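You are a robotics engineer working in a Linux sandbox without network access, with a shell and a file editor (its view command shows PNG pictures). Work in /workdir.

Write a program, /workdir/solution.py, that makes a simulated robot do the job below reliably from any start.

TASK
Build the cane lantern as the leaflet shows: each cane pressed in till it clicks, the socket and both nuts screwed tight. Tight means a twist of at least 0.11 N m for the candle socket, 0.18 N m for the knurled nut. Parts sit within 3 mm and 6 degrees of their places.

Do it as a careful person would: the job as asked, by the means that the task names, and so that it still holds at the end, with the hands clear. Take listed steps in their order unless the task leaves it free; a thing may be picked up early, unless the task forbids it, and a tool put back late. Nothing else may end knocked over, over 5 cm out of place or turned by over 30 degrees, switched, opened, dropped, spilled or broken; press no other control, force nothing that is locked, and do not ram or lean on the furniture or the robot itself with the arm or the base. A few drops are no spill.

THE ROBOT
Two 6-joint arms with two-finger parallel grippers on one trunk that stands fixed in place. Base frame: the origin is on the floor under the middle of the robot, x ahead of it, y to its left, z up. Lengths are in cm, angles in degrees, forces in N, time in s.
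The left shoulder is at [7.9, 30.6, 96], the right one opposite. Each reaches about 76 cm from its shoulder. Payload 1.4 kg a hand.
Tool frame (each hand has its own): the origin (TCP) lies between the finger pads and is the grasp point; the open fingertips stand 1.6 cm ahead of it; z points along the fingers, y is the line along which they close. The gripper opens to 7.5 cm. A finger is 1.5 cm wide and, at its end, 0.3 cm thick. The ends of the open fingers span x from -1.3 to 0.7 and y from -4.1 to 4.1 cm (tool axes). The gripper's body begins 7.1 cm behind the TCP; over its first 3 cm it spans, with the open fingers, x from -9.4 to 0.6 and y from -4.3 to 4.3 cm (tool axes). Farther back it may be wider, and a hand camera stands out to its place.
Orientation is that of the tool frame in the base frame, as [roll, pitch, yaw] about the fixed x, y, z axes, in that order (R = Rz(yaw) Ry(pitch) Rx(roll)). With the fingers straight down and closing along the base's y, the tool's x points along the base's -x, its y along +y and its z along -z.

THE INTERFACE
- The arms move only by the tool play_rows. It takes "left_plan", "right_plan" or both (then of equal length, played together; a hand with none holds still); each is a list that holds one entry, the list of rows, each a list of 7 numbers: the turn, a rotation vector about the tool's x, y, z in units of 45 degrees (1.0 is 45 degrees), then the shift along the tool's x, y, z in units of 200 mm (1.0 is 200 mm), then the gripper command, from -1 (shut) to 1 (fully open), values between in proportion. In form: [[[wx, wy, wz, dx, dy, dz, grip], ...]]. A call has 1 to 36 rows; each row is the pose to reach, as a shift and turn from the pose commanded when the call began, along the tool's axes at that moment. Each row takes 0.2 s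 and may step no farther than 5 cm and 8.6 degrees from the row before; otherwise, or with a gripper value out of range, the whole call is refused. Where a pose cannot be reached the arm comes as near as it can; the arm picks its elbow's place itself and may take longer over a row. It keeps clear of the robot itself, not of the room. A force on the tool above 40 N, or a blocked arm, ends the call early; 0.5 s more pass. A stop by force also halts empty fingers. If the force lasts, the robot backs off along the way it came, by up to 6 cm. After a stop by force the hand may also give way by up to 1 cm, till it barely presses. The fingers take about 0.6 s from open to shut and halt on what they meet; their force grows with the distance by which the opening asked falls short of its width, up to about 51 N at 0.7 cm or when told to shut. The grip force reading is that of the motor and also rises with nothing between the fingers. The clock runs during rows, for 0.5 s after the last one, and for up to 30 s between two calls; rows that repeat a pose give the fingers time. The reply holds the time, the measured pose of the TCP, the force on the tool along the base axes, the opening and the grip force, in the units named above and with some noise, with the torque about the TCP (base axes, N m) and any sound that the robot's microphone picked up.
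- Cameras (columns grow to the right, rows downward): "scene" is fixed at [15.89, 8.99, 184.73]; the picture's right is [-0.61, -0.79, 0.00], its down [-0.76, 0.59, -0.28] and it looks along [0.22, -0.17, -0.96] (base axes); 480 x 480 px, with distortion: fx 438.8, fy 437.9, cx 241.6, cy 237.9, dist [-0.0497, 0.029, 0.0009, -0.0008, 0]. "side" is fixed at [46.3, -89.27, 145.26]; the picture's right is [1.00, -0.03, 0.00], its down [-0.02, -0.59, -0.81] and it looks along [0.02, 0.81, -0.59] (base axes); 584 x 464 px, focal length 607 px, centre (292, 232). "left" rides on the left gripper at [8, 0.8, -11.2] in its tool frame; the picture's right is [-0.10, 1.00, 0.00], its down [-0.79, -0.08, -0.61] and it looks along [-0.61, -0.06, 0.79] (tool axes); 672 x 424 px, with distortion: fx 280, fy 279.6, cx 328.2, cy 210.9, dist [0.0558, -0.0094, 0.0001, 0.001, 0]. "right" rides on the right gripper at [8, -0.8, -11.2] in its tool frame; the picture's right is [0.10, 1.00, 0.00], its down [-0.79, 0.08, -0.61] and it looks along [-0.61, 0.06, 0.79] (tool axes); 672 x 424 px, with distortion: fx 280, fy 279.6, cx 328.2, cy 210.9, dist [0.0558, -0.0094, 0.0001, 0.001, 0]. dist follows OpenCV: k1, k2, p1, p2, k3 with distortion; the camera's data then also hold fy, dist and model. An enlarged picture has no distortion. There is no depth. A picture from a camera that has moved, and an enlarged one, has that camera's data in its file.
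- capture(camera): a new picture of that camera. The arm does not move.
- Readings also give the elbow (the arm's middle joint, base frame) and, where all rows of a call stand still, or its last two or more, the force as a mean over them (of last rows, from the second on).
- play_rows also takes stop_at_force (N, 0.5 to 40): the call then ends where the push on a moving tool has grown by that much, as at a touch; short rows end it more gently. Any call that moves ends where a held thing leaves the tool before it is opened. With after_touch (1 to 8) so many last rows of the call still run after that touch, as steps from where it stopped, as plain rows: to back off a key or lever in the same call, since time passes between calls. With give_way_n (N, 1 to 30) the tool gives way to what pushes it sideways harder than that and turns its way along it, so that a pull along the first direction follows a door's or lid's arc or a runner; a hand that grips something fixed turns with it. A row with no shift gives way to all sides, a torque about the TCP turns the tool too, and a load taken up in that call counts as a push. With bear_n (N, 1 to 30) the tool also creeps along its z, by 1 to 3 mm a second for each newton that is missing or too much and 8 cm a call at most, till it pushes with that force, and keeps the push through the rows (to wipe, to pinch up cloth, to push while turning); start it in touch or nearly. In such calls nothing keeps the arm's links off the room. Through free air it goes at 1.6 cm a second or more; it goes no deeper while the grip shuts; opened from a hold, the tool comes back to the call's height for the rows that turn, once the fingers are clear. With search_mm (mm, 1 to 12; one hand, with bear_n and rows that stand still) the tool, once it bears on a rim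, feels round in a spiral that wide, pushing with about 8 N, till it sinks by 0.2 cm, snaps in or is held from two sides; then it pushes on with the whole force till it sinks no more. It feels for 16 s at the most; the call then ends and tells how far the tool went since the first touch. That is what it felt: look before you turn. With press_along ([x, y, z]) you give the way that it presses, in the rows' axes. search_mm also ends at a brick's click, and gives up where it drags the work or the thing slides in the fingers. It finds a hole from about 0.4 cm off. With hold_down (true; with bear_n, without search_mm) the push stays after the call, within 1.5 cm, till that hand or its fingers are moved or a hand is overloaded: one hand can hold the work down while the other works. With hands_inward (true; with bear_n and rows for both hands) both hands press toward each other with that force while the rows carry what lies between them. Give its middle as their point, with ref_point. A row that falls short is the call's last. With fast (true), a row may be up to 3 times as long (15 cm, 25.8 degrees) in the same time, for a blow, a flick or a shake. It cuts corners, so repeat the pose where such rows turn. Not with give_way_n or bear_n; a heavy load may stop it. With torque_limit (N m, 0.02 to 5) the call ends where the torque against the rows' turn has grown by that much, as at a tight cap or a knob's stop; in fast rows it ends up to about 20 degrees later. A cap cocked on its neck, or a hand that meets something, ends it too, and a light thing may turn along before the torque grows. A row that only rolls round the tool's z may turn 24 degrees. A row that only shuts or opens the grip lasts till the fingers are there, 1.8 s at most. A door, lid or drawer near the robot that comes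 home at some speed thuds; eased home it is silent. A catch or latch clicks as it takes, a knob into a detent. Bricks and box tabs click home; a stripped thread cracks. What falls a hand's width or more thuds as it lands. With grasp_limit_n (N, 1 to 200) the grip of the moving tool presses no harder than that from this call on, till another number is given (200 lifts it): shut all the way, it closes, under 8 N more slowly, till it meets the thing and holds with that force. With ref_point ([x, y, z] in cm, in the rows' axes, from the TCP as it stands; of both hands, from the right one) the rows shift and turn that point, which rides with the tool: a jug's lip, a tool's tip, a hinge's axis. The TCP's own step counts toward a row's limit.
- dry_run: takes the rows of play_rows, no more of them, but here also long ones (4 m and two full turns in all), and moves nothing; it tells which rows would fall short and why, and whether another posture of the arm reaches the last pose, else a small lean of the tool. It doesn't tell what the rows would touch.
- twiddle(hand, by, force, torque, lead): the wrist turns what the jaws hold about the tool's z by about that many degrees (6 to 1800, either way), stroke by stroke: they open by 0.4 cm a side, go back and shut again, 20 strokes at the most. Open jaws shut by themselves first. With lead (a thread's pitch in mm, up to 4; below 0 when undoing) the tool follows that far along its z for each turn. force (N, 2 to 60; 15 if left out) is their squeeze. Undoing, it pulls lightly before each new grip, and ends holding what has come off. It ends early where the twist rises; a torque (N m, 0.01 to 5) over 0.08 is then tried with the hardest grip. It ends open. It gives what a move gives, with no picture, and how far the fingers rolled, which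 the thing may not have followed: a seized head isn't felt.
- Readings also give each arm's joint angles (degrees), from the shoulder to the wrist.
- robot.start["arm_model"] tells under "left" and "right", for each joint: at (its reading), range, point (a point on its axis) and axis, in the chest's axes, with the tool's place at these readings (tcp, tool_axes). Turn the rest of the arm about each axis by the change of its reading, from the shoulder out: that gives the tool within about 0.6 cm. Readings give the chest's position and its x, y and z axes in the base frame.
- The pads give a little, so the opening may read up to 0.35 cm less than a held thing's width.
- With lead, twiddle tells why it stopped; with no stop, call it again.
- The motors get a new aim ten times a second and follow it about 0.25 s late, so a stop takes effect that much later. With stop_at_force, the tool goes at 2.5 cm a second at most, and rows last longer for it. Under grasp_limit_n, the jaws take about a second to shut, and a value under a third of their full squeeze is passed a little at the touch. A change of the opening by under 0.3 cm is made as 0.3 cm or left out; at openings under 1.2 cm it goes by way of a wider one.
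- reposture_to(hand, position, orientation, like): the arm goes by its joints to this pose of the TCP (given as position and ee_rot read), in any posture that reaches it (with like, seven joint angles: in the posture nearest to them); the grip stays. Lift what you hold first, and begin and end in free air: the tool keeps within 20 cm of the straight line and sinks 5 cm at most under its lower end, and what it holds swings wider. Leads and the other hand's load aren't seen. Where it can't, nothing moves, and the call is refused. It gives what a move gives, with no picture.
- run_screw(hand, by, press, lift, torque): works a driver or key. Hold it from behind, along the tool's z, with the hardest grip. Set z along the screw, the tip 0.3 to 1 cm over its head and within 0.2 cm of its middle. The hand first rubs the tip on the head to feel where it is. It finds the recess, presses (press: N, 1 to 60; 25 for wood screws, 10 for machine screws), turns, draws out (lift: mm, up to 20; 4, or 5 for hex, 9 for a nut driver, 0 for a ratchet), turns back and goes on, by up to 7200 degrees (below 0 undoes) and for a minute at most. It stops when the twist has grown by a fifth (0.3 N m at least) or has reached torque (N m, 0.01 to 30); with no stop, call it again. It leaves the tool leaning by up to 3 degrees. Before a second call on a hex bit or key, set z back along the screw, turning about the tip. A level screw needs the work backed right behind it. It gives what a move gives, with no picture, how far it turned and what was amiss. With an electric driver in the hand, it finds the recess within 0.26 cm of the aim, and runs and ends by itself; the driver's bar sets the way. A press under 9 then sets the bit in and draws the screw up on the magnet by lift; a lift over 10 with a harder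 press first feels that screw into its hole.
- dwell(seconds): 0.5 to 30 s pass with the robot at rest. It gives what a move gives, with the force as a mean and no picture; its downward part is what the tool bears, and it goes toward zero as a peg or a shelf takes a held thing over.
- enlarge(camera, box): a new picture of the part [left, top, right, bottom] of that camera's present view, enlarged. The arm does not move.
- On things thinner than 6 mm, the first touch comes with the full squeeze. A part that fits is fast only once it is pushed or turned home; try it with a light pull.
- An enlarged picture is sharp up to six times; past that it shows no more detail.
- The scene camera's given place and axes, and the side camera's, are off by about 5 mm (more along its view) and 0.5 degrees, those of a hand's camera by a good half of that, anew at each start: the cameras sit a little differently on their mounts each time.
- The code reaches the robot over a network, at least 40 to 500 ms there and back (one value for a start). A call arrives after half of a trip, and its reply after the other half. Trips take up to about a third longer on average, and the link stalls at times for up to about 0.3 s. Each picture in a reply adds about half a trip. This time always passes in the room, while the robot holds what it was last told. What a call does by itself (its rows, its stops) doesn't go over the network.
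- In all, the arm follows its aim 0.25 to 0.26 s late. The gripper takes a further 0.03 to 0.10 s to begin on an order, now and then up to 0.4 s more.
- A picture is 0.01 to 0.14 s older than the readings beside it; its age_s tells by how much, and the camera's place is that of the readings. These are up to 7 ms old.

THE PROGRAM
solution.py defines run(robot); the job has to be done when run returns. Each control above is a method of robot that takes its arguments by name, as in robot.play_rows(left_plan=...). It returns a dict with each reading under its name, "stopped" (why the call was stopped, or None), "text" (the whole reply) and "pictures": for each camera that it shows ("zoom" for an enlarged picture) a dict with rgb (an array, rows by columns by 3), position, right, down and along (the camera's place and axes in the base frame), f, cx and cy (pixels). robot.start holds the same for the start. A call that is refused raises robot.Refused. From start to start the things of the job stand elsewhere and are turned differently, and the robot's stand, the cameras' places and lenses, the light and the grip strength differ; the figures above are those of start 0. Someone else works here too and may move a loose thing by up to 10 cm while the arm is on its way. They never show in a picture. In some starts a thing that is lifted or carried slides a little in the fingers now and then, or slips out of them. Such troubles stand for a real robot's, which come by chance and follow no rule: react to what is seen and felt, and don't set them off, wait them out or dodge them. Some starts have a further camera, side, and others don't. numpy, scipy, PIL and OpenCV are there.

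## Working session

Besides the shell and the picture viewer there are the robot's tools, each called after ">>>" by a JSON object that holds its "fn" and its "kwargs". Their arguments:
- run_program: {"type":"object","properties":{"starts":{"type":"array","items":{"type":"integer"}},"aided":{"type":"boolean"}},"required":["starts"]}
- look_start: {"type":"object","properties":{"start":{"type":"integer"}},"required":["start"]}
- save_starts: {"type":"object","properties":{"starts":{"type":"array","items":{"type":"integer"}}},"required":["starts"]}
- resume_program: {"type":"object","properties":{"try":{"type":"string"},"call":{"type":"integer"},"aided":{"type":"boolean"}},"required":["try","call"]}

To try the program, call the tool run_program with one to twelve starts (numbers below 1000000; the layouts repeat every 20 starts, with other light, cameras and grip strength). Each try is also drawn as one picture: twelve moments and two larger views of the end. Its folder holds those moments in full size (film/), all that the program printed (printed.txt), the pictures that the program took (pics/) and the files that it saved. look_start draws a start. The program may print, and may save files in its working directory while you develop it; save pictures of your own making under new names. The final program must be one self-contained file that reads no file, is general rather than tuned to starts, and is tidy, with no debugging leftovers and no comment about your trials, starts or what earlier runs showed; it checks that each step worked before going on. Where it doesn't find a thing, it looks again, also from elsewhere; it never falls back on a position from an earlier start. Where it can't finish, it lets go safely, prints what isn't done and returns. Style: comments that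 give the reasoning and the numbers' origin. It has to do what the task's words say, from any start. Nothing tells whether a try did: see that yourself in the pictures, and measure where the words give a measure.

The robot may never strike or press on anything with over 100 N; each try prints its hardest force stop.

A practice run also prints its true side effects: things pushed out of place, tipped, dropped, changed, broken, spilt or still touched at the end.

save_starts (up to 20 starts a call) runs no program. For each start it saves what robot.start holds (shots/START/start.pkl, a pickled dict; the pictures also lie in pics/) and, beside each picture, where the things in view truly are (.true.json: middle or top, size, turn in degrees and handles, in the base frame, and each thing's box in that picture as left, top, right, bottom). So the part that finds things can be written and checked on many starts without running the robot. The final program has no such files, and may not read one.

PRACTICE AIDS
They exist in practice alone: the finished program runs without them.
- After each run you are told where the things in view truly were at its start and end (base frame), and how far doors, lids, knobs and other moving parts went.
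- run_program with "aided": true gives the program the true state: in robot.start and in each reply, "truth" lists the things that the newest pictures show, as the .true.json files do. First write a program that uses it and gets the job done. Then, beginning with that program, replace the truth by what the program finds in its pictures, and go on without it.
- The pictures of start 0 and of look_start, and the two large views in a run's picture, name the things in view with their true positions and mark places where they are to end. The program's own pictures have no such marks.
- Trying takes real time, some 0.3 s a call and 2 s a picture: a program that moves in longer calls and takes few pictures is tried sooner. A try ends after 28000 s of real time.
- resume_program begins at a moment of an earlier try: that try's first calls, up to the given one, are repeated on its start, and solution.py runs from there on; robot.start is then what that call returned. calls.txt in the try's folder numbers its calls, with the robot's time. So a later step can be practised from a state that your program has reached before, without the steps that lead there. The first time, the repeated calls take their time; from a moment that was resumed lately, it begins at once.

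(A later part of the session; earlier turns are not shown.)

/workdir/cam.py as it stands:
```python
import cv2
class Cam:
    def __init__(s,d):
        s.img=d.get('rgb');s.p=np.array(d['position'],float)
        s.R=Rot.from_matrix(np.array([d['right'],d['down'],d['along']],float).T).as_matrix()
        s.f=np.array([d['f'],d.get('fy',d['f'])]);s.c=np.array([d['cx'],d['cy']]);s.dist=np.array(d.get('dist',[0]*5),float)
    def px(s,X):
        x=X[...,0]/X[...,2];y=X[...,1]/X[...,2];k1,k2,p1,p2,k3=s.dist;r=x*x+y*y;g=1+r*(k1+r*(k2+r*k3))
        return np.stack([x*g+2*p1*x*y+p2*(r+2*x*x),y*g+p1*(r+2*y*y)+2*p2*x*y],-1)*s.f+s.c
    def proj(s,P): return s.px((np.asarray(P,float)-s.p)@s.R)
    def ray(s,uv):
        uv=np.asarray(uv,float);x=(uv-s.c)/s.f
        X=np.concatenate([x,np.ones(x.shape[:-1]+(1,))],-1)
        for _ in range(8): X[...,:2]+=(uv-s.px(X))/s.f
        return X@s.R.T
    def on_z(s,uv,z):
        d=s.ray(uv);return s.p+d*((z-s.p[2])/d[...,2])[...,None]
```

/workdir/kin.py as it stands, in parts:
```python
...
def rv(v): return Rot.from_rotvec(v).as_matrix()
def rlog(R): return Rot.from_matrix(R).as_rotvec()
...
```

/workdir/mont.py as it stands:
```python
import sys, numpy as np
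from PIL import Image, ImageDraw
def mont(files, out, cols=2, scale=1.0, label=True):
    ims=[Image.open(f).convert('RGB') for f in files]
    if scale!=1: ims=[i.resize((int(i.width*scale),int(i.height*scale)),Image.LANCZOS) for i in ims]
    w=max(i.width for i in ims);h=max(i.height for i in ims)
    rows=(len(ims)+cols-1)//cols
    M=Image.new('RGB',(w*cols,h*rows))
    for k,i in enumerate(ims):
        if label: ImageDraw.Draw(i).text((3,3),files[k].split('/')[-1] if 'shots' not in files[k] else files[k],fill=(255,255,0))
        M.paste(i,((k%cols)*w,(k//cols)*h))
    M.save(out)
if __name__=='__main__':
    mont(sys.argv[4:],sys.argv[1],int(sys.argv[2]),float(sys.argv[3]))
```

>>> {"fn": "run_program", "kwargs": {"starts": [0,1,20], "aided": true}}

```text
start 0: the program ran to its end; ended at 152 s after 90 calls; force stops 0; side effects: none; picture: runs/004_start0/film.png
truly, at the start (base frame, cm): lantern foot middle [51.2, -14.7, 79.0], turned 93.0 degrees; short candle middle [34.9, -6.6, 75.9], turned 107.0 degrees; lantern glass middle [35.3, -20.3, 77.8], turned 59.0 degrees; lantern ring middle [50.6, 6.3, 74.7], turned -74.0 degrees; candle socket middle [61.5, -27.8, 75.5], turned -55.0 degrees; lantern cane middle [39.5, 23.0, 78.7], turned -90.0 degrees; lantern cane middle [43.3, 23.0, 78.7], turned -90.0 degrees; lantern cane middle [47.1, 23.0, 78.7], turned -90.0 degrees; lantern cane middle [50.9, 23.0, 78.7], turned -90.0 degrees; lantern cane middle [54.7, 23.0, 78.7], turned -90.0 degrees; lantern cane middle [58.5, 23.0, 78.7], turned -90.0 degrees; lantern cane middle [39.5, -39.0, 78.7], turned -90.0 degrees; lantern cane middle [43.3, -39.0, 78.7], turned -90.0 degrees; lantern cane middle [47.1, -39.0, 78.7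], turned -90.0 degrees; lantern cane middle [50.9, -39.0, 78.7], turned -90.0 degrees; lantern cane middle [54.7, -39.0, 78.7], turned -90.0 degrees
truly, at the end (base frame, cm): lantern foot middle [51.2, -14.7, 79.0], turned 93.0 degrees; short candle middle [34.9, -6.6, 75.9], turned 107.0 degrees; lantern glass middle [35.3, -20.3, 77.8], turned 59.0 degrees; lantern ring middle [50.6, 6.3, 74.7], turned -74.0 degrees; candle socket middle [61.5, -27.8, 75.5], turned -55.0 degrees; lantern cane middle [39.5, 23.0, 78.7], turned -90.0 degrees; lantern cane middle [43.3, 23.0, 78.7], turned -90.0 degrees; lantern cane middle [47.1, 23.0, 78.7], turned -90.0 degrees; lantern cane middle [50.9, 23.0, 78.7], turned -90.0 degrees; lantern cane middle [54.7, 23.0, 78.7], turned -90.0 degrees; lantern cane middle [58.5, 23.0, 78.7], turned -90.0 degrees; lantern cane middle [39.5, -39.0, 78.7], turned -90.0 degrees; lantern cane middle [43.3, -39.0, 78.7], turned -90.0 degrees; lantern cane middle [47.1, -39.0, 78.7], turned -90.0 degrees; lantern cane middle [50.9, -39.0, 78.7], turned -90.0 degrees; lantern cane middle [54.7, -39.0, 78.7], turned -90.0 degrees
, -0.02] rt 1.19 None
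(-106, np.int64(20)) t 107.2 dp [-0.13  0.08  0.19] dR [ 0.1  0.2 -0. ] dq [ 0.05 -0.21 -0.04  0.5   0.08 -0.1 ] F [-2.6, -0.3, -0.8] M [0.01, 0.0, 0.02] rt 2.45 None
(-33, np.int64(20)) t 111.2 dp [-0.07  0.05 -0.24] dR [-0.1  0.4 -0.1] dq [-0.14  0.22  0.27 -0.2  -0.41 -0.18] F [0.5, 0.0, -1.0] M [0.0, 0.0, 0.0] rt 1.72 None
(-95, np.int64(20)) t 114.7 dp [-0.14  0.01  0.19] dR [ 0.2 -0.   0.2] dq [ 0.16 -0.37  0.2   0.11  0.17  0.3 ] F [-2.8, 0.8, -0.1] M [0.04, -0.01, 0.01] rt 1.51 None
(-90, np.int64(30)) t 116.5 dp [-0.06 -0.06 -0.13] dR [ 0.2  0.2 -0.2] dq [ 0.18  0.2  -0.02  0.03  0.17  0.01] F [11.3, -1.0, -0.3] M [-0.02, 0.07, -0.02] rt 0.68 None
(11, np.int64(10)) t 121.2 dp [0.03 0.12 0.16] dR [-0.5 -0.2 -0.1] dq [-0.25 -0.72  0.99 -0.61 -0.31 -0.4 ] F [-3.8, 2.3, 0.0] M [-0.06, -0.02, -0.05] rt 1.84 None
(26, np.int64(10)) t 123.2 dp [-0.21 -0.04 -0.35] dR [ 0.   0.6 -0.5] dq [ 0.06  0.2   0.34 -0.14 -0.3  -0.4 ] F [-5.6, 2.4, -2.0] M [-0.03, -0.05, 0.01] rt 0.76 None
(-9, np.int64(10)) t 125.7 dp [-0.    0.14 -0.39] dR [0.5 0.3 0.5] dq [-0.05  0.55 -0.13  0.1   0.37  0.33] F [0.4, -0.2, -0.6] M [-0.02, -0.01, 0.02] rt 0.99 None
(-72, np.int64(20)) t 129.2 dp [-0.01 -0.16 -0.08] dR [0.3 0.  0.2] dq [ 0.3   0.29 -0.18  0.02  0.39  0.44] F [1.3, -0.3, 0.4] M [-0.01, 0.0, 0.03] rt 1.33 None
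(-44, np.int64(10)) t 131.6 dp [0.   0.15 0.07] dR [-0.4  0.1 -0.4] dq [-0.2  -0.34  0.35 -0.14 -0.44 -0.59] F [-1.9, 1.7, -0.9] M [-0.01, -0.01, 0.01] rt 0.88 None
(-75, np.int64(30)) t 134.3 dp [ 0.06  0.14 -0.36] dR [0.2 0.1 0.2] dq [-0.12  0.34  0.41 -0.6   0.15  0.06] F [-5.0, -1.2, -0.6] M [0.06, -0.11, 0.09] rt 1.07 None
(-42, np.int64(10)) t 137.1 dp [-0.06  0.08  0.18] dR [-0.4 -0.3 -0.4] dq [-0.11 -0.82  0.91 -0.59 -0.24 -0.44] F [-2.6, 2.1, -0.5] M [-0.02, 0.02, -0.01] rt 1.14 None
(4, np.int64(30)) t 140.2 dp [ 0.1  -0.06 -0.17] dR [-0.1  0.1 -0.3] dq [-0.19  0.19  0.09 -0.45 -0.32 -0.5 ] F [1.3, -2.0, -0.3] M [-0.01, 0.0, -0.06] rt 1.37 None
(14, np.int64(10)) t 142.8 dp [ 0.3  -0.35  0.77] dR [-0.4 -1.3 -0.1] dq [ 0.25 -0.19 -1.36  0.25  0.28  0.22] F [5.0, -1.3, 2.8] M [0.07, 0.04, 0.03] rt 1.14 None
(1, np.int64(30)) t 145.1 dp [-0.46  0.33 -0.84] dR [0.5 1.2 0.2] dq [-0.11  0.53  0.98 -0.22 -0.24  0.23] F [-2.7, 2.1, -2.8] M [-0.03, 0.02, 0.02] rt 0.90 None
(37, np.int64(10)) t 147.9 dp [-0.21  0.07  0.21] dR [ 0.2 -0.1 -0.2] dq [ 0.17 -0.64  0.64 -0.06  0.25 -0.04] F [-2.8, 1.0, -1.0] M [0.04, -0.01, -0.02] rt 1.10 None

start 1: the program ran to its end; ended at 142 s after 90 calls; force stops 0; side effects: none; picture: runs/004_start1/film.png
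truly, at the start (base frame, cm): lantern foot middle [51.3, -3.6, 79.0], turned -24.0 degrees; short candle middle [57.0, -22.1, 75.9], turned 54.0 degrees; lantern glass middle [67.4, -5.3, 77.8], turned 1.0 degrees; lantern ring middle [45.5, 20.4, 74.7], turned -178.0 degrees; candle socket middle [34.7, -16.7, 75.5], turned -163.0 degrees; lantern cane middle [39.5, 33.0, 78.7], turned -90.0 degrees; lantern cane middle [43.3, 33.0, 78.7], turned -90.0 degrees; lantern cane middle [47.1, 33.0, 78.7], turned -90.0 degrees; lantern cane middle [50.9, 33.0, 78.7], turned -90.0 degrees; lantern cane middle [54.7, 33.0, 78.7], turned -90.0 degrees; lantern cane middle [58.5, 33.0, 78.7], turned -90.0 degrees; lantern cane middle [39.5, -29.0, 78.7], turned -90.0 degrees; lantern cane middle [43.3, -29.0, 78.7], turned -90.0 degrees; lantern cane middle [47.1, -29.0, 78.7], turned -90.0 degrees; lantern cane middle [50.9, -29.0, 78.7], turned -90.0 degrees; lantern cane middle [54.7, -29.0, 78.7], turned -90.0 degrees
truly, at the end (base frame, cm): lantern foot middle [51.3, -3.6, 79.0], turned -24.0 degrees; short candle middle [57.0, -22.1, 75.9], turned 54.0 degrees; lantern glass middle [67.4, -5.3, 77.8], turned 1.0 degrees; lantern ring middle [45.5, 20.4, 74.7], turned -178.0 degrees; candle socket middle [34.7, -16.7, 75.5], turned -163.0 degrees; lantern cane middle [39.5, 33.0, 78.7], turned -90.0 degrees; lantern cane middle [43.3, 33.0, 78.7], turned -90.0 degrees; lantern cane middle [47.1, 33.0, 78.7], turned -90.0 degrees; lantern cane middle [50.9, 33.0, 78.7], turned -90.0 degrees; lantern cane middle [54.7, 33.0, 78.7], turned -90.0 degrees; lantern cane middle [58.5, 33.0, 78.7], turned -90.0 degrees; lantern cane middle [39.5, -29.0, 78.7], turned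 -90.0 degrees; lantern cane middle [43.3, -29.0, 78.7], turned -90.0 degrees; lantern cane middle [47.1, -29.0, 78.7], turned -90.0 degrees; lantern cane middle [50.9, -29.0, 78.7], turned -90.0 degrees; lantern cane middle [54.7, -29.0, 78.7], turned -90.0 degrees
.4] M [0.02, -0.01, 0.0] rt 1.12 None
(-33, np.int64(20)) t 93.1 dp [ 0.02 -0.05 -0.04] dR [0.2 0.3 0.2] dq [ 0.2   0.42 -0.44  0.38  0.28  0.29] F [2.4, -1.5, -0.1] M [0.02, -0.01, 0.03] rt 1.54 None
(-95, np.int64(20)) t 96.4 dp [-0.11 -0.09 -0.03] dR [ 0.1 -0.1  0.4] dq [ 0.23 -0.36  0.52 -0.52  0.14  0.64] F [2.0, -0.4, 0.0] M [0.02, 0.02, 0.03] rt 1.53 None
(49, np.int64(0)) t 102.4 dp [0.04 0.05 0.14] dR [-0.  -0.5 -0.2] dq [ 0.   -0.47  0.39 -0.42 -0.   -0.23] F [-2.4, -0.5, -0.5] M [-0.05, -0.03, -0.01] rt 2.71 None
(-93, np.int64(0)) t 108.2 dp [ 0.08  0.02 -0.17] dR [0.1 0.5 0.4] dq [-0.03  0.83 -0.91  0.58  0.    0.31] F [2.9, -1.0, 0.2] M [-0.02, 0.0, 0.02] rt 2.60 None
(-86, np.int64(0)) t 109.7 dp [-0.09  0.17  0.19] dR [ 0.1 -0.1 -0.2] dq [-0.06 -0.44  0.28  0.17  0.1  -0.27] F [-1.2, 0.8, 0.4] M [-0.01, 0.01, 0.0] rt 0.65 None
(-95, np.int64(0)) t 111.1 dp [ 0.08 -0.16 -0.1 ] dR [-0.  -0.4 -0.1] dq [ 0.31 -0.07  0.24 -0.57  0.1   0.22] F [1.7, -1.6, 0.4] M [0.02, -0.01, 0.03] rt 0.62 None
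(-90, np.int64(30)) t 113.4 dp [-0.23  0.09 -0.01] dR [0.3 0.1 0.5] dq [-0.01 -0.6   0.82 -0.48  0.23  0.53] F [-0.3, -0.7, -1.0] M [0.03, 0.01, 0.02] rt 0.95 None
(-104, np.int64(10)) t 115.4 dp [-0.01  0.02  0.15] dR [-0.2 -0.1 -0. ] dq [-0.09 -0.15 -0.09  0.17 -0.22 -0.13] F [-4.2, 1.3, -1.0] M [-0.02, -0.04, -0.02] rt 0.85 None
(11, np.int64(10)) t 120.5 dp [-0.04  0.04 -0.09] dR [ 0.2  0.2 -0.1] dq [ 0.05  0.21 -0.02  0.07  0.08 -0.15] F [3.0, -0.4, -0.9] M [0.0, 0.02, -0.02] rt 2.05 None
(64, np.int64(20)) t 123.3 dp [-0.04  0.14  0.11] dR [-0.3 -0.2  0.1] dq [-0.19 -0.53  0.55 -0.31 -0.2  -0.18] F [-1.7, 1.7, -1.8] M [-0.06, -0.04, -0.06] rt 1.22 None
(26, np.int64(10)) t 125.7 dp [-0.05 -0.09 -0.12] dR [0.3 0.  0.3] dq [0.25 0.17 0.11 0.02 0.26 0.53] F [1.1, -0.9, 0.5] M [0.01, -0.03, -0.01] rt 0.98 None
(-10, np.int64(0)) t 128.2 dp [-0.06 -0.07  0.07] dR [-0.1 -0.5  0.4] dq [ 0.16 -0.61  0.68 -0.57 -0.    0.51] F [-3.1, -0.2, -0.8] M [0.03, -0.01, 0.05] rt 1.05 None
(64, np.int64(0)) t 131.8 dp [-0.05  0.09 -0.12] dR [ 0.3  0.3 -0.1] dq [-0.01  0.32 -0.14  0.23  0.2  -0.13] F [1.0, -0.6, 0.1] M [0.0, 0.04, -0.05] rt 1.61 None
(-9, np.int64(10)) t 135.4 dp [ 0.04  0.08 -0.13] dR [0.4 0.3 0.3] dq [ 0.07  0.56 -0.39  0.38  0.35  0.15] F [3.7, -0.4, 0.0] M [0.02, 0.02, 0.02] rt 1.57 None
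(60, np.int64(10)) t 138.9 dp [0.01 0.   0.09] dR [-0.1 -0.3 -0.1] dq [ 0.02 -0.24  0.23 -0.27 -0.   -0.14] F [-1.5, 1.3, -0.8] M [-0.02, -0.02, -0.01] rt 1.58 None

start 20: the program ran to its end; ended at 146 s after 90 calls; force stops 0; side effects: none; picture: runs/004_start20/film.png
truly, at the start (base frame, cm): lantern foot middle [51.2, -14.7, 79.0], turned 93.0 degrees; short candle middle [34.9, -6.6, 75.9], turned 107.0 degrees; lantern glass middle [35.3, -20.3, 77.8], turned 59.0 degrees; lantern ring middle [50.6, 6.3, 74.7], turned -74.0 degrees; candle socket middle [61.5, -27.8, 75.5], turned -55.0 degrees; lantern cane middle [39.5, 23.0, 78.7], turned -90.0 degrees; lantern cane middle [43.3, 23.0, 78.7], turned -90.0 degrees; lantern cane middle [47.1, 23.0, 78.7], turned -90.0 degrees; lantern cane middle [50.9, 23.0, 78.7], turned -90.0 degrees; lantern cane middle [54.7, 23.0, 78.7], turned -90.0 degrees; lantern cane middle [58.5, 23.0, 78.7], turned -90.0 degrees; lantern cane middle [39.5, -39.0, 78.7], turned -90.0 degrees; lantern cane middle [43.3, -39.0, 78.7], turned -90.0 degrees; lantern cane middle [47.1, -39.0, 78.7], turned -90.0 degrees; lantern cane middle [50.9, -39.0, 78.7], turned -90.0 degrees; lantern cane middle [54.7, -39.0, 78.7], turned -90.0 degrees
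truly, at the end (base frame, cm): lantern foot middle [51.2, -14.7, 79.0], turned 93.0 degrees; short candle middle [34.9, -6.6, 75.9], turned 107.0 degrees; lantern glass middle [35.3, -20.3, 77.8], turned 59.0 degrees; lantern ring middle [50.6, 6.3, 74.7], turned -74.0 degrees; candle socket middle [61.5, -27.8, 75.5], turned -55.0 degrees; lantern cane middle [39.5, 23.0, 78.7], turned -90.0 degrees; lantern cane middle [43.3, 23.0, 78.7], turned -90.0 degrees; lantern cane middle [47.1, 23.0, 78.7], turned -90.0 degrees; lantern cane middle [50.9, 23.0, 78.7], turned -90.0 degrees; lantern cane middle [54.7, 23.0, 78.7], turned -90.0 degrees; lantern cane middle [58.5, 23.0, 78.7], turned -90.0 degrees; lantern cane middle [39.5, -39.0, 78.7], turned -90.0 degrees; lantern cane middle [43.3, -39.0, 78.7], turned -90.0 degrees; lantern cane middle [47.1, -39.0, 78.7], turned -90.0 degrees; lantern cane middle [50.9, -39.0, 78.7], turned -90.0 degrees; lantern cane middle [54.7, -39.0, 78.7], turned -90.0 degrees
04, 0.01, -0.01] rt 1.23 None
(-106, np.int64(20)) t 102.4 dp [-0.07  0.01  0.2 ] dR [-0.1 -0.2  0.1] dq [ 0.06 -0.45  0.35 -0.14  0.08  0.12] F [5.6, -2.0, 0.9] M [-0.03, -0.05, 0.04] rt 2.54 None
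(-33, np.int64(20)) t 106.3 dp [-0.07  0.19 -0.22] dR [ 0.2  0.2 -0.2] dq [-0.13  0.09  0.34 -0.14 -0.11 -0.37] F [1.5, -0.5, 0.3] M [-0.01, 0.0, -0.01] rt 1.72 None
(-95, np.int64(20)) t 110.0 dp [-0.15  0.16  0.12] dR [ 0.4 -0.3  0.3] dq [ 0.07 -0.91  1.4  -0.74  0.37  0.21] F [-2.8, 0.9, -0.2] M [0.01, -0.02, 0.0] rt 1.45 None
(-90, np.int64(30)) t 111.7 dp [ 0.07  0.14 -0.48] dR [0.2 0.4 0.1] dq [-0.11  0.76 -0.34 -0.01  0.17 -0.09] F [2.6, -0.4, 0.5] M [0.03, 0.01, 0.03] rt 0.75 None
(11, np.int64(10)) t 116.4 dp [0.08 0.   0.08] dR [-0.1 -0.2  0.1] dq [-0.04 -0.09  0.03 -0.09  0.09  0.02] F [-2.1, 1.2, -0.5] M [-0.01, -0.03, 0.0] rt 2.06 None
(26, np.int64(10)) t 118.3 dp [-0.09 -0.12 -0.46] dR [ 0.1  0.2 -0.3] dq [ 0.17  0.23  0.59 -0.72  0.   -0.09] F [2.2, -1.3, 0.3] M [-0.01, 0.02, -0.01] rt 0.83 None
(-9, np.int64(10)) t 120.8 dp [ 0.07  0.07 -0.31] dR [0.5 0.  0.3] dq [ 0.06  0.31  0.06 -0.25  0.47  0.24] F [2.5, -1.0, 0.5] M [-0.02, 0.02, -0.01] rt 0.97 None
(-72, np.int64(20)) t 124.3 dp [-0.13 -0.08 -0.23] dR [0.6 0.2 0.2] dq [ 0.31  0.26  0.1  -0.02  0.5   0.45] F [1.1, -1.1, -0.2] M [0.03, 0.03, 0.05] rt 1.33 None
(-44, np.int64(10)) t 126.5 dp [0.07 0.21 0.08] dR [-0.3 -0.3 -0.1] dq [-0.29 -0.58  0.73 -0.58 -0.14 -0.28] F [-9.1, 4.7, -2.2] M [-0.05, -0.07, 0.05] rt 0.85 None
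(-75, np.int64(30)) t 129.2 dp [ 0.14  0.04 -0.  ] dR [ 0.3 -0.3  0.3] dq [ 0.08  0.11 -0.13 -0.33  0.35  0.16] F [1.2, -0.2, -0.8] M [0.03, -0.01, 0.01] rt 1.02 None
(-42, np.int64(10)) t 131.9 dp [-0.13  0.26 -0.04] dR [-0.4  0.1 -0.2] dq [-0.29 -0.96  1.7  -0.84 -0.54 -0.53] F [-2.8, 1.3, -1.0] M [-0.01, 0.0, -0.02] rt 1.05 None
(4, np.int64(30)) t 135.0 dp [ 0.19 -0.01 -0.17] dR [-0.3  0.1 -0.1] dq [-0.37  0.16  0.26 -0.68 -0.31 -0.27] F [2.3, -0.2, 0.2] M [-0.01, 0.0, -0.03] rt 1.21 None
(14, np.int64(10)) t 137.5 dp [ 0.19 -0.07  0.78] dR [-0.2 -1.1  0.2] dq [ 0.06 -0.57 -0.69  0.26  0.28  0.23] F [3.4, -3.0, 3.2] M [0.05, 0.05, 0.03] rt 0.98 None
(1, np.int64(30)) t 139.8 dp [-0.41  0.31 -0.64] dR [0.3 1.  0.3] dq [-0.09  0.2   0.96 -0.16 -0.33  0.25] F [-0.5, 0.8, -2.0] M [-0.03, 0.05, 0.01] rt 0.89 None
(37, np.int64(10)) t 142.4 dp [-0.07 -0.02  0.21] dR [ 0.1 -0.2 -0.3] dq [ 0.18 -0.29  0.06  0.08  0.15 -0.23] F [-0.8, 0.0, 0.0] M [0.0, 0.02, -0.05] rt 1.22 None
```

```bash
cd /workdir; ls runs; python3 mont.py tmp/a.png 4 0.7 $(ls runs/004*/pics/*zoom.png | awk 'NR%3==1')
```

```text
002_start0
003_start0
004_start0
004_start1
004_start20
```

View /workdir/tmp/a.png

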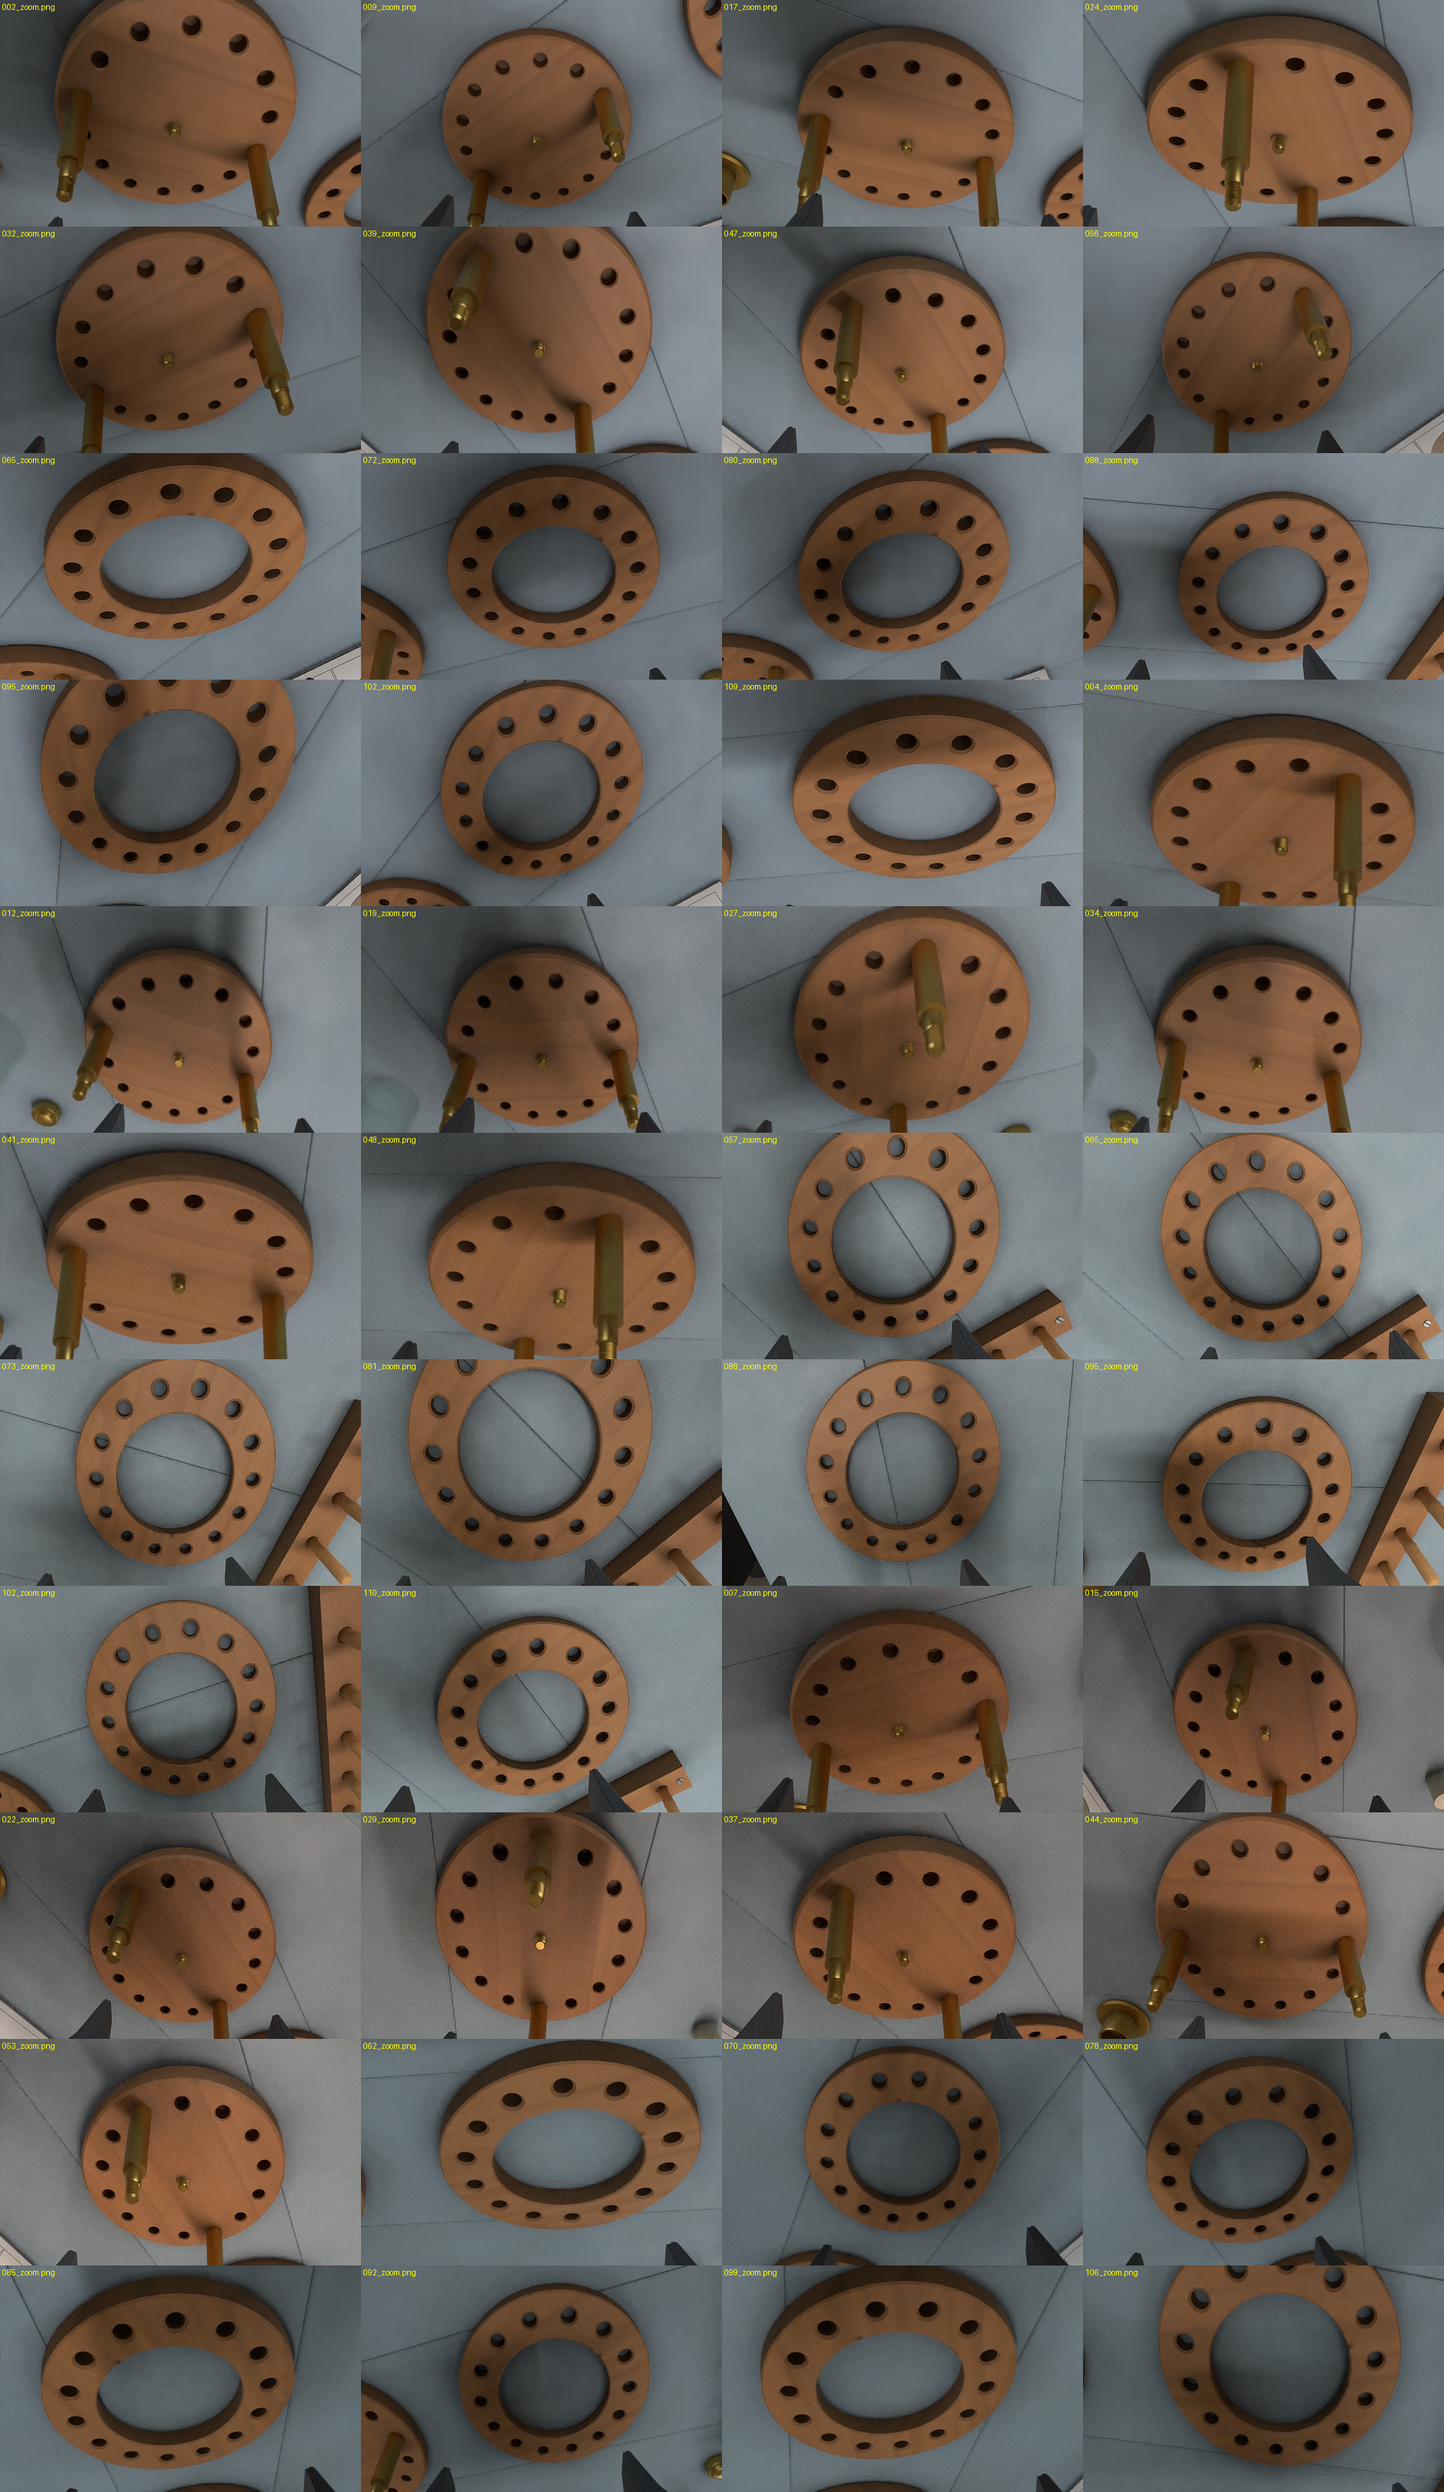

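```bash
cd /workdir
cat > fit0.py <<'EOF'
from kin import *
exec(open('cam.py').read())
import pickle,sys
from scipy.optimize import least_squares
from scipy.ndimage import gaussian_filter1d
def chans(img):
    f=cv2.GaussianBlur(img.astype(np.float32),(0,0),1.0)+6
    L=np.log(f)
    return dict(wood=L[...,0]-L[...,2],lum=np.log(f[...,0]+f[...,1]))
def circ(c,r,n,a0=0,a1=360):
    a=np.radians(np.linspace(a0,a1,n,endpoint=False));d=np.c_[np.cos(a),np.sin(a),0*a]
    return c+r*d,d
def search(ch,uv,n,L):
    t=np.arange(-L-3,L+3.1,.5,dtype=np.float32)
    P=(uv[:,None]+n[:,None]*t[None,:,None]).astype(np.float32)
    v=cv2.remap(ch,P[...,0],P[...,1],cv2.INTER_LINEAR,borderMode=cv2.BORDER_REPLICATE)
    g=gaussian_filter1d(v,1.5,axis=1,order=1)[:,5:-5]*2;t=t[5:-5]
    k=np.argmax(g[:,1:-1],1)+1;i=np.arange(len(k));a,b,c=g[i,k-1],g[i,k],g[i,k+1]
    off=t[k]+.5*np.clip((a-c)/np.minimum(2*(a-2*b+c),-1e-9),-1,1)
    ins=(uv[:,0]>4)&(uv[:,0]<ch.shape[1]-5)&(uv[:,1]>4)&(uv[:,1]<ch.shape[0]-5)
    return off,b*ins
def normals(cam,P,N):
    T=np.cross([0,0,1.],N);uv=cam.proj(P);t=cam.proj(P+.01*T)-uv;n=np.c_[t[:,1],-t[:,0]];n/=np.linalg.norm(n,axis=1)[:,None]
    s=np.sign(((cam.proj(P+.01*N)-uv)*n).sum(1));return uv,n*s[:,None]
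def moved(cam,x,C):
    import copy;c=copy.copy(cam);Q=rv(x[3:6]);c.R=Q@cam.R;c.p=C+Q@(cam.p-C)+x[:3];return c
def holes(C,yaw,RH,foot):
    k=[i for i in range(14) if not(foot and i%7==0)];a=np.radians(yaw+np.array(k)*360/14)
    return C+RH*np.c_[np.cos(a),np.sin(a),0*a]
def init(cam,ch,C,yaw,RH,foot):
    g=np.arange(-13,13,.08);X,Y=np.meshgrid(g,g)
    uv=cam.proj(np.stack([X+C[0],Y+C[1],0*X+C[2]],-1)).astype(np.float32)
    top=cv2.remap(ch['lum'],uv[...,0],uv[...,1],cv2.INTER_LINEAR,borderMode=cv2.BORDER_REPLICATE)
    d=cv2.GaussianBlur(top,(0,0),7)-cv2.GaussianBlur(top,(0,0),3.5)
    mx=(d==cv2.dilate(d,np.ones((15,15))))&(d>.1);pts=np.c_[X[mx],Y[mx]]+C[:2]
    H=holes(C,yaw,RH,foot)[:,:2];best=None
    for s in(.92,.96,1,1.04,1.08):
      for da in(-8,-4,0,4,8):
        Hh=(holes(C*0,yaw+da,RH*s,foot)[:,:2])
        cand=(pts[:,None]-Hh[None]).reshape(-1,2);cand=cand[np.linalg.norm(cand-C[:2],axis=1)<4]
        if not len(cand):continue
        D=np.linalg.norm(cand[:,None,None]+Hh[None,:,None]-pts[None,None],axis=3);sc=np.exp(-D.min(2)**2/.3).sum(1);k=sc.argmax()
        if best is None or sc[k]>best[0]:best=(sc[k],D[k].argmin(1),D[k].min(1)<.7)
    ok=best[2];uv=cam.proj(np.c_[pts[best[1]],np.full(len(H),C[2])])[ok];P=holes(C,yaw,RH,foot)[ok]
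    r=least_squares(lambda x:np.r_[(moved(cam,x,C).proj(P)-uv).ravel(),x[:3]/3,x[3:]*10],np.zeros(6),loss='soft_l1',f_scale=2)
    return r.x
def fit(pic,C,yaw,foot,RH,rh,dz):
    cam=Cam(pic);ch=chans(cam.img);Ch=C-[0,0,dz];x=init(cam,ch,Ch,yaw,RH,foot)
    PN=[circ(h,rh,24) for h in holes(Ch,yaw,RH,foot)];P=np.vstack([a for a,b in PN]);N=np.vstack([b for a,b in PN])
    for L in(5,3,2):
        c=moved(cam,x,Ch);uv,n=normals(c,P,N);off,w=search(ch['lum'],uv,n,L);tg=uv+n*off[:,None];w=np.clip(w/.12,0,1)**2
        r=least_squares(lambda x:((moved(cam,x,Ch).proj(P)-tg)*n).sum(1)*w,x,loss='cauchy',f_scale=.5);x=r.x
    return moved(cam,x,Ch),cam,np.median(np.abs(r.fun[w>.5])),np.median(r.fun[w>.5]),ch
if __name__=='__main__':
  out={}
  for run in('004_start0','004_start1','004_start20'):
    data,st=pickle.load(open(f'runs/{run}/data.pkl','rb'));T={t['name']:t for t in st['truth']}
    for d in data:
        foot=d['h']=='right';t=T['lantern foot' if foot else 'lantern ring'];C=np.array(t['centre']);C[2]=75.6 if foot else 75.4
        c,c0,e,m,ch=fit(d['pic'],C,t['yaw'],foot,6.4,.47 if foot else .52,.08 if foot else .2)
        d['cam']=c;d['cam0']=c0;d['C']=C;d['yaw']=t['yaw']
        if run=='004_start0':print(d['h'],np.round(c.p-c0.p,2),np.round(np.degrees(rlog(c.R@c0.R.T)),2),'%.2f %.2f'%(e,m),d['r'][d['h']+'_joint angles'])
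    out[run]=(data,st)
  for run in out:
    for d in out[run][0]: d['cam']=d['cam'].__dict__;d['cam0']=d['cam0'].__dict__
  pickle.dump(out,open('tmp/fits.pkl','wb'))
EOF
python3 fit0.py
```

```text
right [-1.64  0.47  0.84] [ 2.61 -0.47 -5.19] 0.26 -0.04 [16.6, 29.3, 0.0, 87.9, 42.9, 88.0, -5.4]
right [-1.85  1.03  0.84] [ 3.38 -0.71 -4.7 ] 0.21 0.07 [29.0, -6.0, 0.0, 123.9, 33.8, 100.9, 20.1]
right [-0.98  1.42  1.  ] [ 2.51 -1.35 -5.02] 0.17 -0.03 [28.0, 21.0, 0.0, 95.6, 48.1, 103.6, 41.2]
right [-0.18  1.45  1.2 ] [ 1.42 -1.51 -5.36] 0.21 -0.08 [23.7, 39.5, 0.0, 62.5, 72.1, 98.6, 55.9]
right [-0.78  1.47  1.1 ] [ 2.39 -1.45 -5.34] 0.19 -0.07 [27.9, 18.5, 0.0, 92.1, 55.9, 104.4, 46.8]
right [-1.81 -0.98  1.1 ] [ 1.26 -0.11 -5.46] 0.23 0.22 [15.1, 38.5, 0.0, 66.2, 71.3, 80.8, -67.7]
right [-1.92  0.65  0.93] [ 2.48 -0.45 -5.16] 0.16 0.06 [20.6, 12.1, 0.0, 103.8, 44.5, 89.5, -1.2]
right [-1.99 -0.15  1.03] [ 1.71 -0.38 -5.44] 0.22 0.12 [16.8, 31.6, 0.0, 75.0, 65.1, 84.2, -35.8]
right [-1.89 -0.33  0.99] [ 1.52 -0.27 -5.54] 0.23 0.17 [16.8, 38.3, 0.0, 70.9, 63.3, 83.6, -41.9]
right [-2.12 -1.57  0.79] [ 1.83  1.04 -5.08] 0.21 0.17 [-11.6, 27.3, 0.0, 79.9, 70.1, 60.5, -85.5]
right [-1.69 -1.67  0.93] [ 1.21  0.64 -5.41] 0.23 0.22 [3.2, 40.4, 0.0, 63.1, 75.7, 69.7, -87.6]
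right [-1.57 -1.35  1.13] [ 1.2   0.01 -5.55] 0.17 0.08 [16.5, 45.4, 0.0, 51.3, 80.9, 80.0, -79.1]
right [-0.47  1.26  0.97] [ 2.31 -1.71 -5.29] 0.19 -0.06 [22.6, 29.0, 0.0, 87.3, 50.0, 104.6, 46.5]
right [-1.79 -1.12  0.85] [ 1.55  0.63 -5.22] 0.22 0.22 [8.3, 39.9, 0.0, 69.7, 63.2, 71.3, -69.1]
right [-2.06 -0.47  0.83] [ 2.09  0.21 -5.1 ] 0.18 0.17 [7.2, 25.6, 0.0, 90.0, 51.0, 75.3, -46.0]
right [-1.83 -0.41  0.95] [ 1.67 -0.25 -5.52] 0.16 -0.01 [18.9, 44.3, 0.0, 58.0, 70.1, 83.0, -41.4]
right [-1.82 -1.09  0.88] [ 1.59  0.61 -5.32] 0.23 0.22 [8.0, 40.1, 0.0, 67.6, 64.2, 71.8, -66.3]
right [-1.13  0.94  1.02] [ 1.83 -0.97 -5.52] 0.21 -0.07 [21.8, 42.0, 0.0, 62.4, 65.7, 92.6, 15.5]
right [-1.99 -0.54  0.85] [ 1.94  0.36 -5.18] 0.24 0.23 [9.3, 30.6, 0.0, 82.8, 53.7, 74.9, -49.5]
right [0.44 0.89 1.25] [ 0.45 -1.38 -5.75] 0.33 -0.33 [14.5, 52.0, 0.0, 47.7, 80.0, 90.0, 64.4]
right [-2.   -0.76  0.97] [ 1.78  0.42 -5.21] 0.22 0.21 [7.2, 28.8, 0.0, 78.0, 62.8, 73.2, -57.7]
right [0.6  1.12 1.25] [ 1.15 -1.61 -5.7 ] 0.17 -0.07 [22.9, 40.3, 0.0, 64.6, 72.8, 99.6, 78.8]
left [-0.3   1.35  0.75] [-1.01 -4.09 -0.93] 0.35 0.35 [14.6, 34.0, 0.0, 68.8, 69.4, 71.6, -66.9]
left [-2.19 -0.29  0.19] [-1.33 -2.41 -1.12] 0.31 0.31 [45.4, 13.5, 0.0, 106.6, 38.6, 111.6, 43.7]
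left [-1.07  1.07  0.39] [-0.66 -4.09 -1.27] 0.28 0.28 [18.5, 8.6, 0.0, 115.0, 28.9, 77.1, -23.5]
left [-2.02 -0.8   0.05] [-1.27 -2.08 -0.96] 0.36 0.36 [44.7, 40.8, 0.0, 69.4, 58.2, 117.7, 66.5]
left [-0.97  0.89  0.42] [-1.15 -3.57 -1.29] 0.31 0.28 [22.5, 44.2, 0.0, 51.3, 75.8, 84.6, -32.2]
left [-1.71  0.37  0.28] [-1.15 -3.13 -1.15] 0.31 0.31 [31.3, 22.8, 0.0, 89.7, 48.9, 96.2, 17.3]
left [-2.2  -0.74  0.04] [-1.37 -2.02 -1.  ] 0.30 0.30 [48.2, 31.2, 0.0, 85.8, 50.0, 117.0, 64.1]
left [0.04 0.83 0.68] [-1.43 -3.87 -1.13] 0.36 0.36 [18.3, 47.9, 0.0, 56.5, 75.0, 70.1, -87.6]
left [-1.33  0.67  0.12] [-1.24 -3.33 -1.16] 0.31 0.31 [30.8, 28.8, 0.0, 89.6, 41.9, 89.0, -1.8]
left [-0.1   0.9   0.62] [-1.27 -3.93 -1.15] 0.40 0.36 [18.3, 48.0, 0.0, 55.0, 72.3, 70.7, -76.0]
left [0.09 1.31 0.46] [-0.96 -4.22 -0.98] 0.35 0.35 [11.0, 43.5, 0.0, 66.6, 63.7, 60.8, -77.1]
left [-1.87 -0.05  0.11] [-1.3  -2.86 -1.1 ] 0.35 0.33 [32.9, 52.7, 0.0, 47.4, 72.3, 96.6, 43.0]
left [-1.98 -0.35  0.23] [-1.16 -2.79 -1.3 ] 0.33 0.32 [30.3, 52.3, 0.0, 49.1, 73.4, 98.0, 55.4]
left [-1.68  0.28  0.18] [-1.18 -2.98 -1.11] 0.33 0.31 [30.4, 43.9, 0.0, 58.1, 69.2, 94.0, 21.4]
left [-0.61  0.74  0.31] [-1.32 -3.71 -1.29] 0.24 0.21 [26.0, 36.8, 0.0, 76.4, 52.8, 76.1, -44.0]
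left [-1.18  0.75  0.26] [-1.38 -3.3  -1.1 ] 0.31 0.26 [29.0, 37.0, 0.0, 68.4, 64.8, 87.0, -15.3]
left [-0.28  1.43  0.59] [-0.61 -4.39 -1.12] 0.30 0.30 [8.1, 26.2, 0.0, 89.7, 51.2, 62.9, -63.1]
left [-1.21  0.68  0.19] [-1.41 -3.24 -1.12] 0.27 0.19 [30.2, 43.0, 0.0, 58.3, 68.4, 87.7, -12.2]
left [-2.32 -0.4   0.2 ] [-1.4  -2.27 -1.1 ] 0.30 0.30 [48.3, 12.9, 0.0, 105.2, 42.3, 113.0, 47.8]
left [-1.78 -0.03  0.21] [-1.03 -3.09 -1.2 ] 0.22 0.20 [26.6, 53.3, 0.0, 42.3, 75.5, 96.8, 40.6]
left [-1.93  0.    0.08] [-1.13 -2.72 -1.14] 0.30 0.30 [38.6, 18.7, 0.0, 107.8, 30.7, 108.2, 35.5]
left [-1.94 -0.56  0.43] [-1.11 -2.73 -1.27] 0.32 0.32 [30.0, 45.6, 0.0, 58.4, 71.9, 99.4, 66.0]
```

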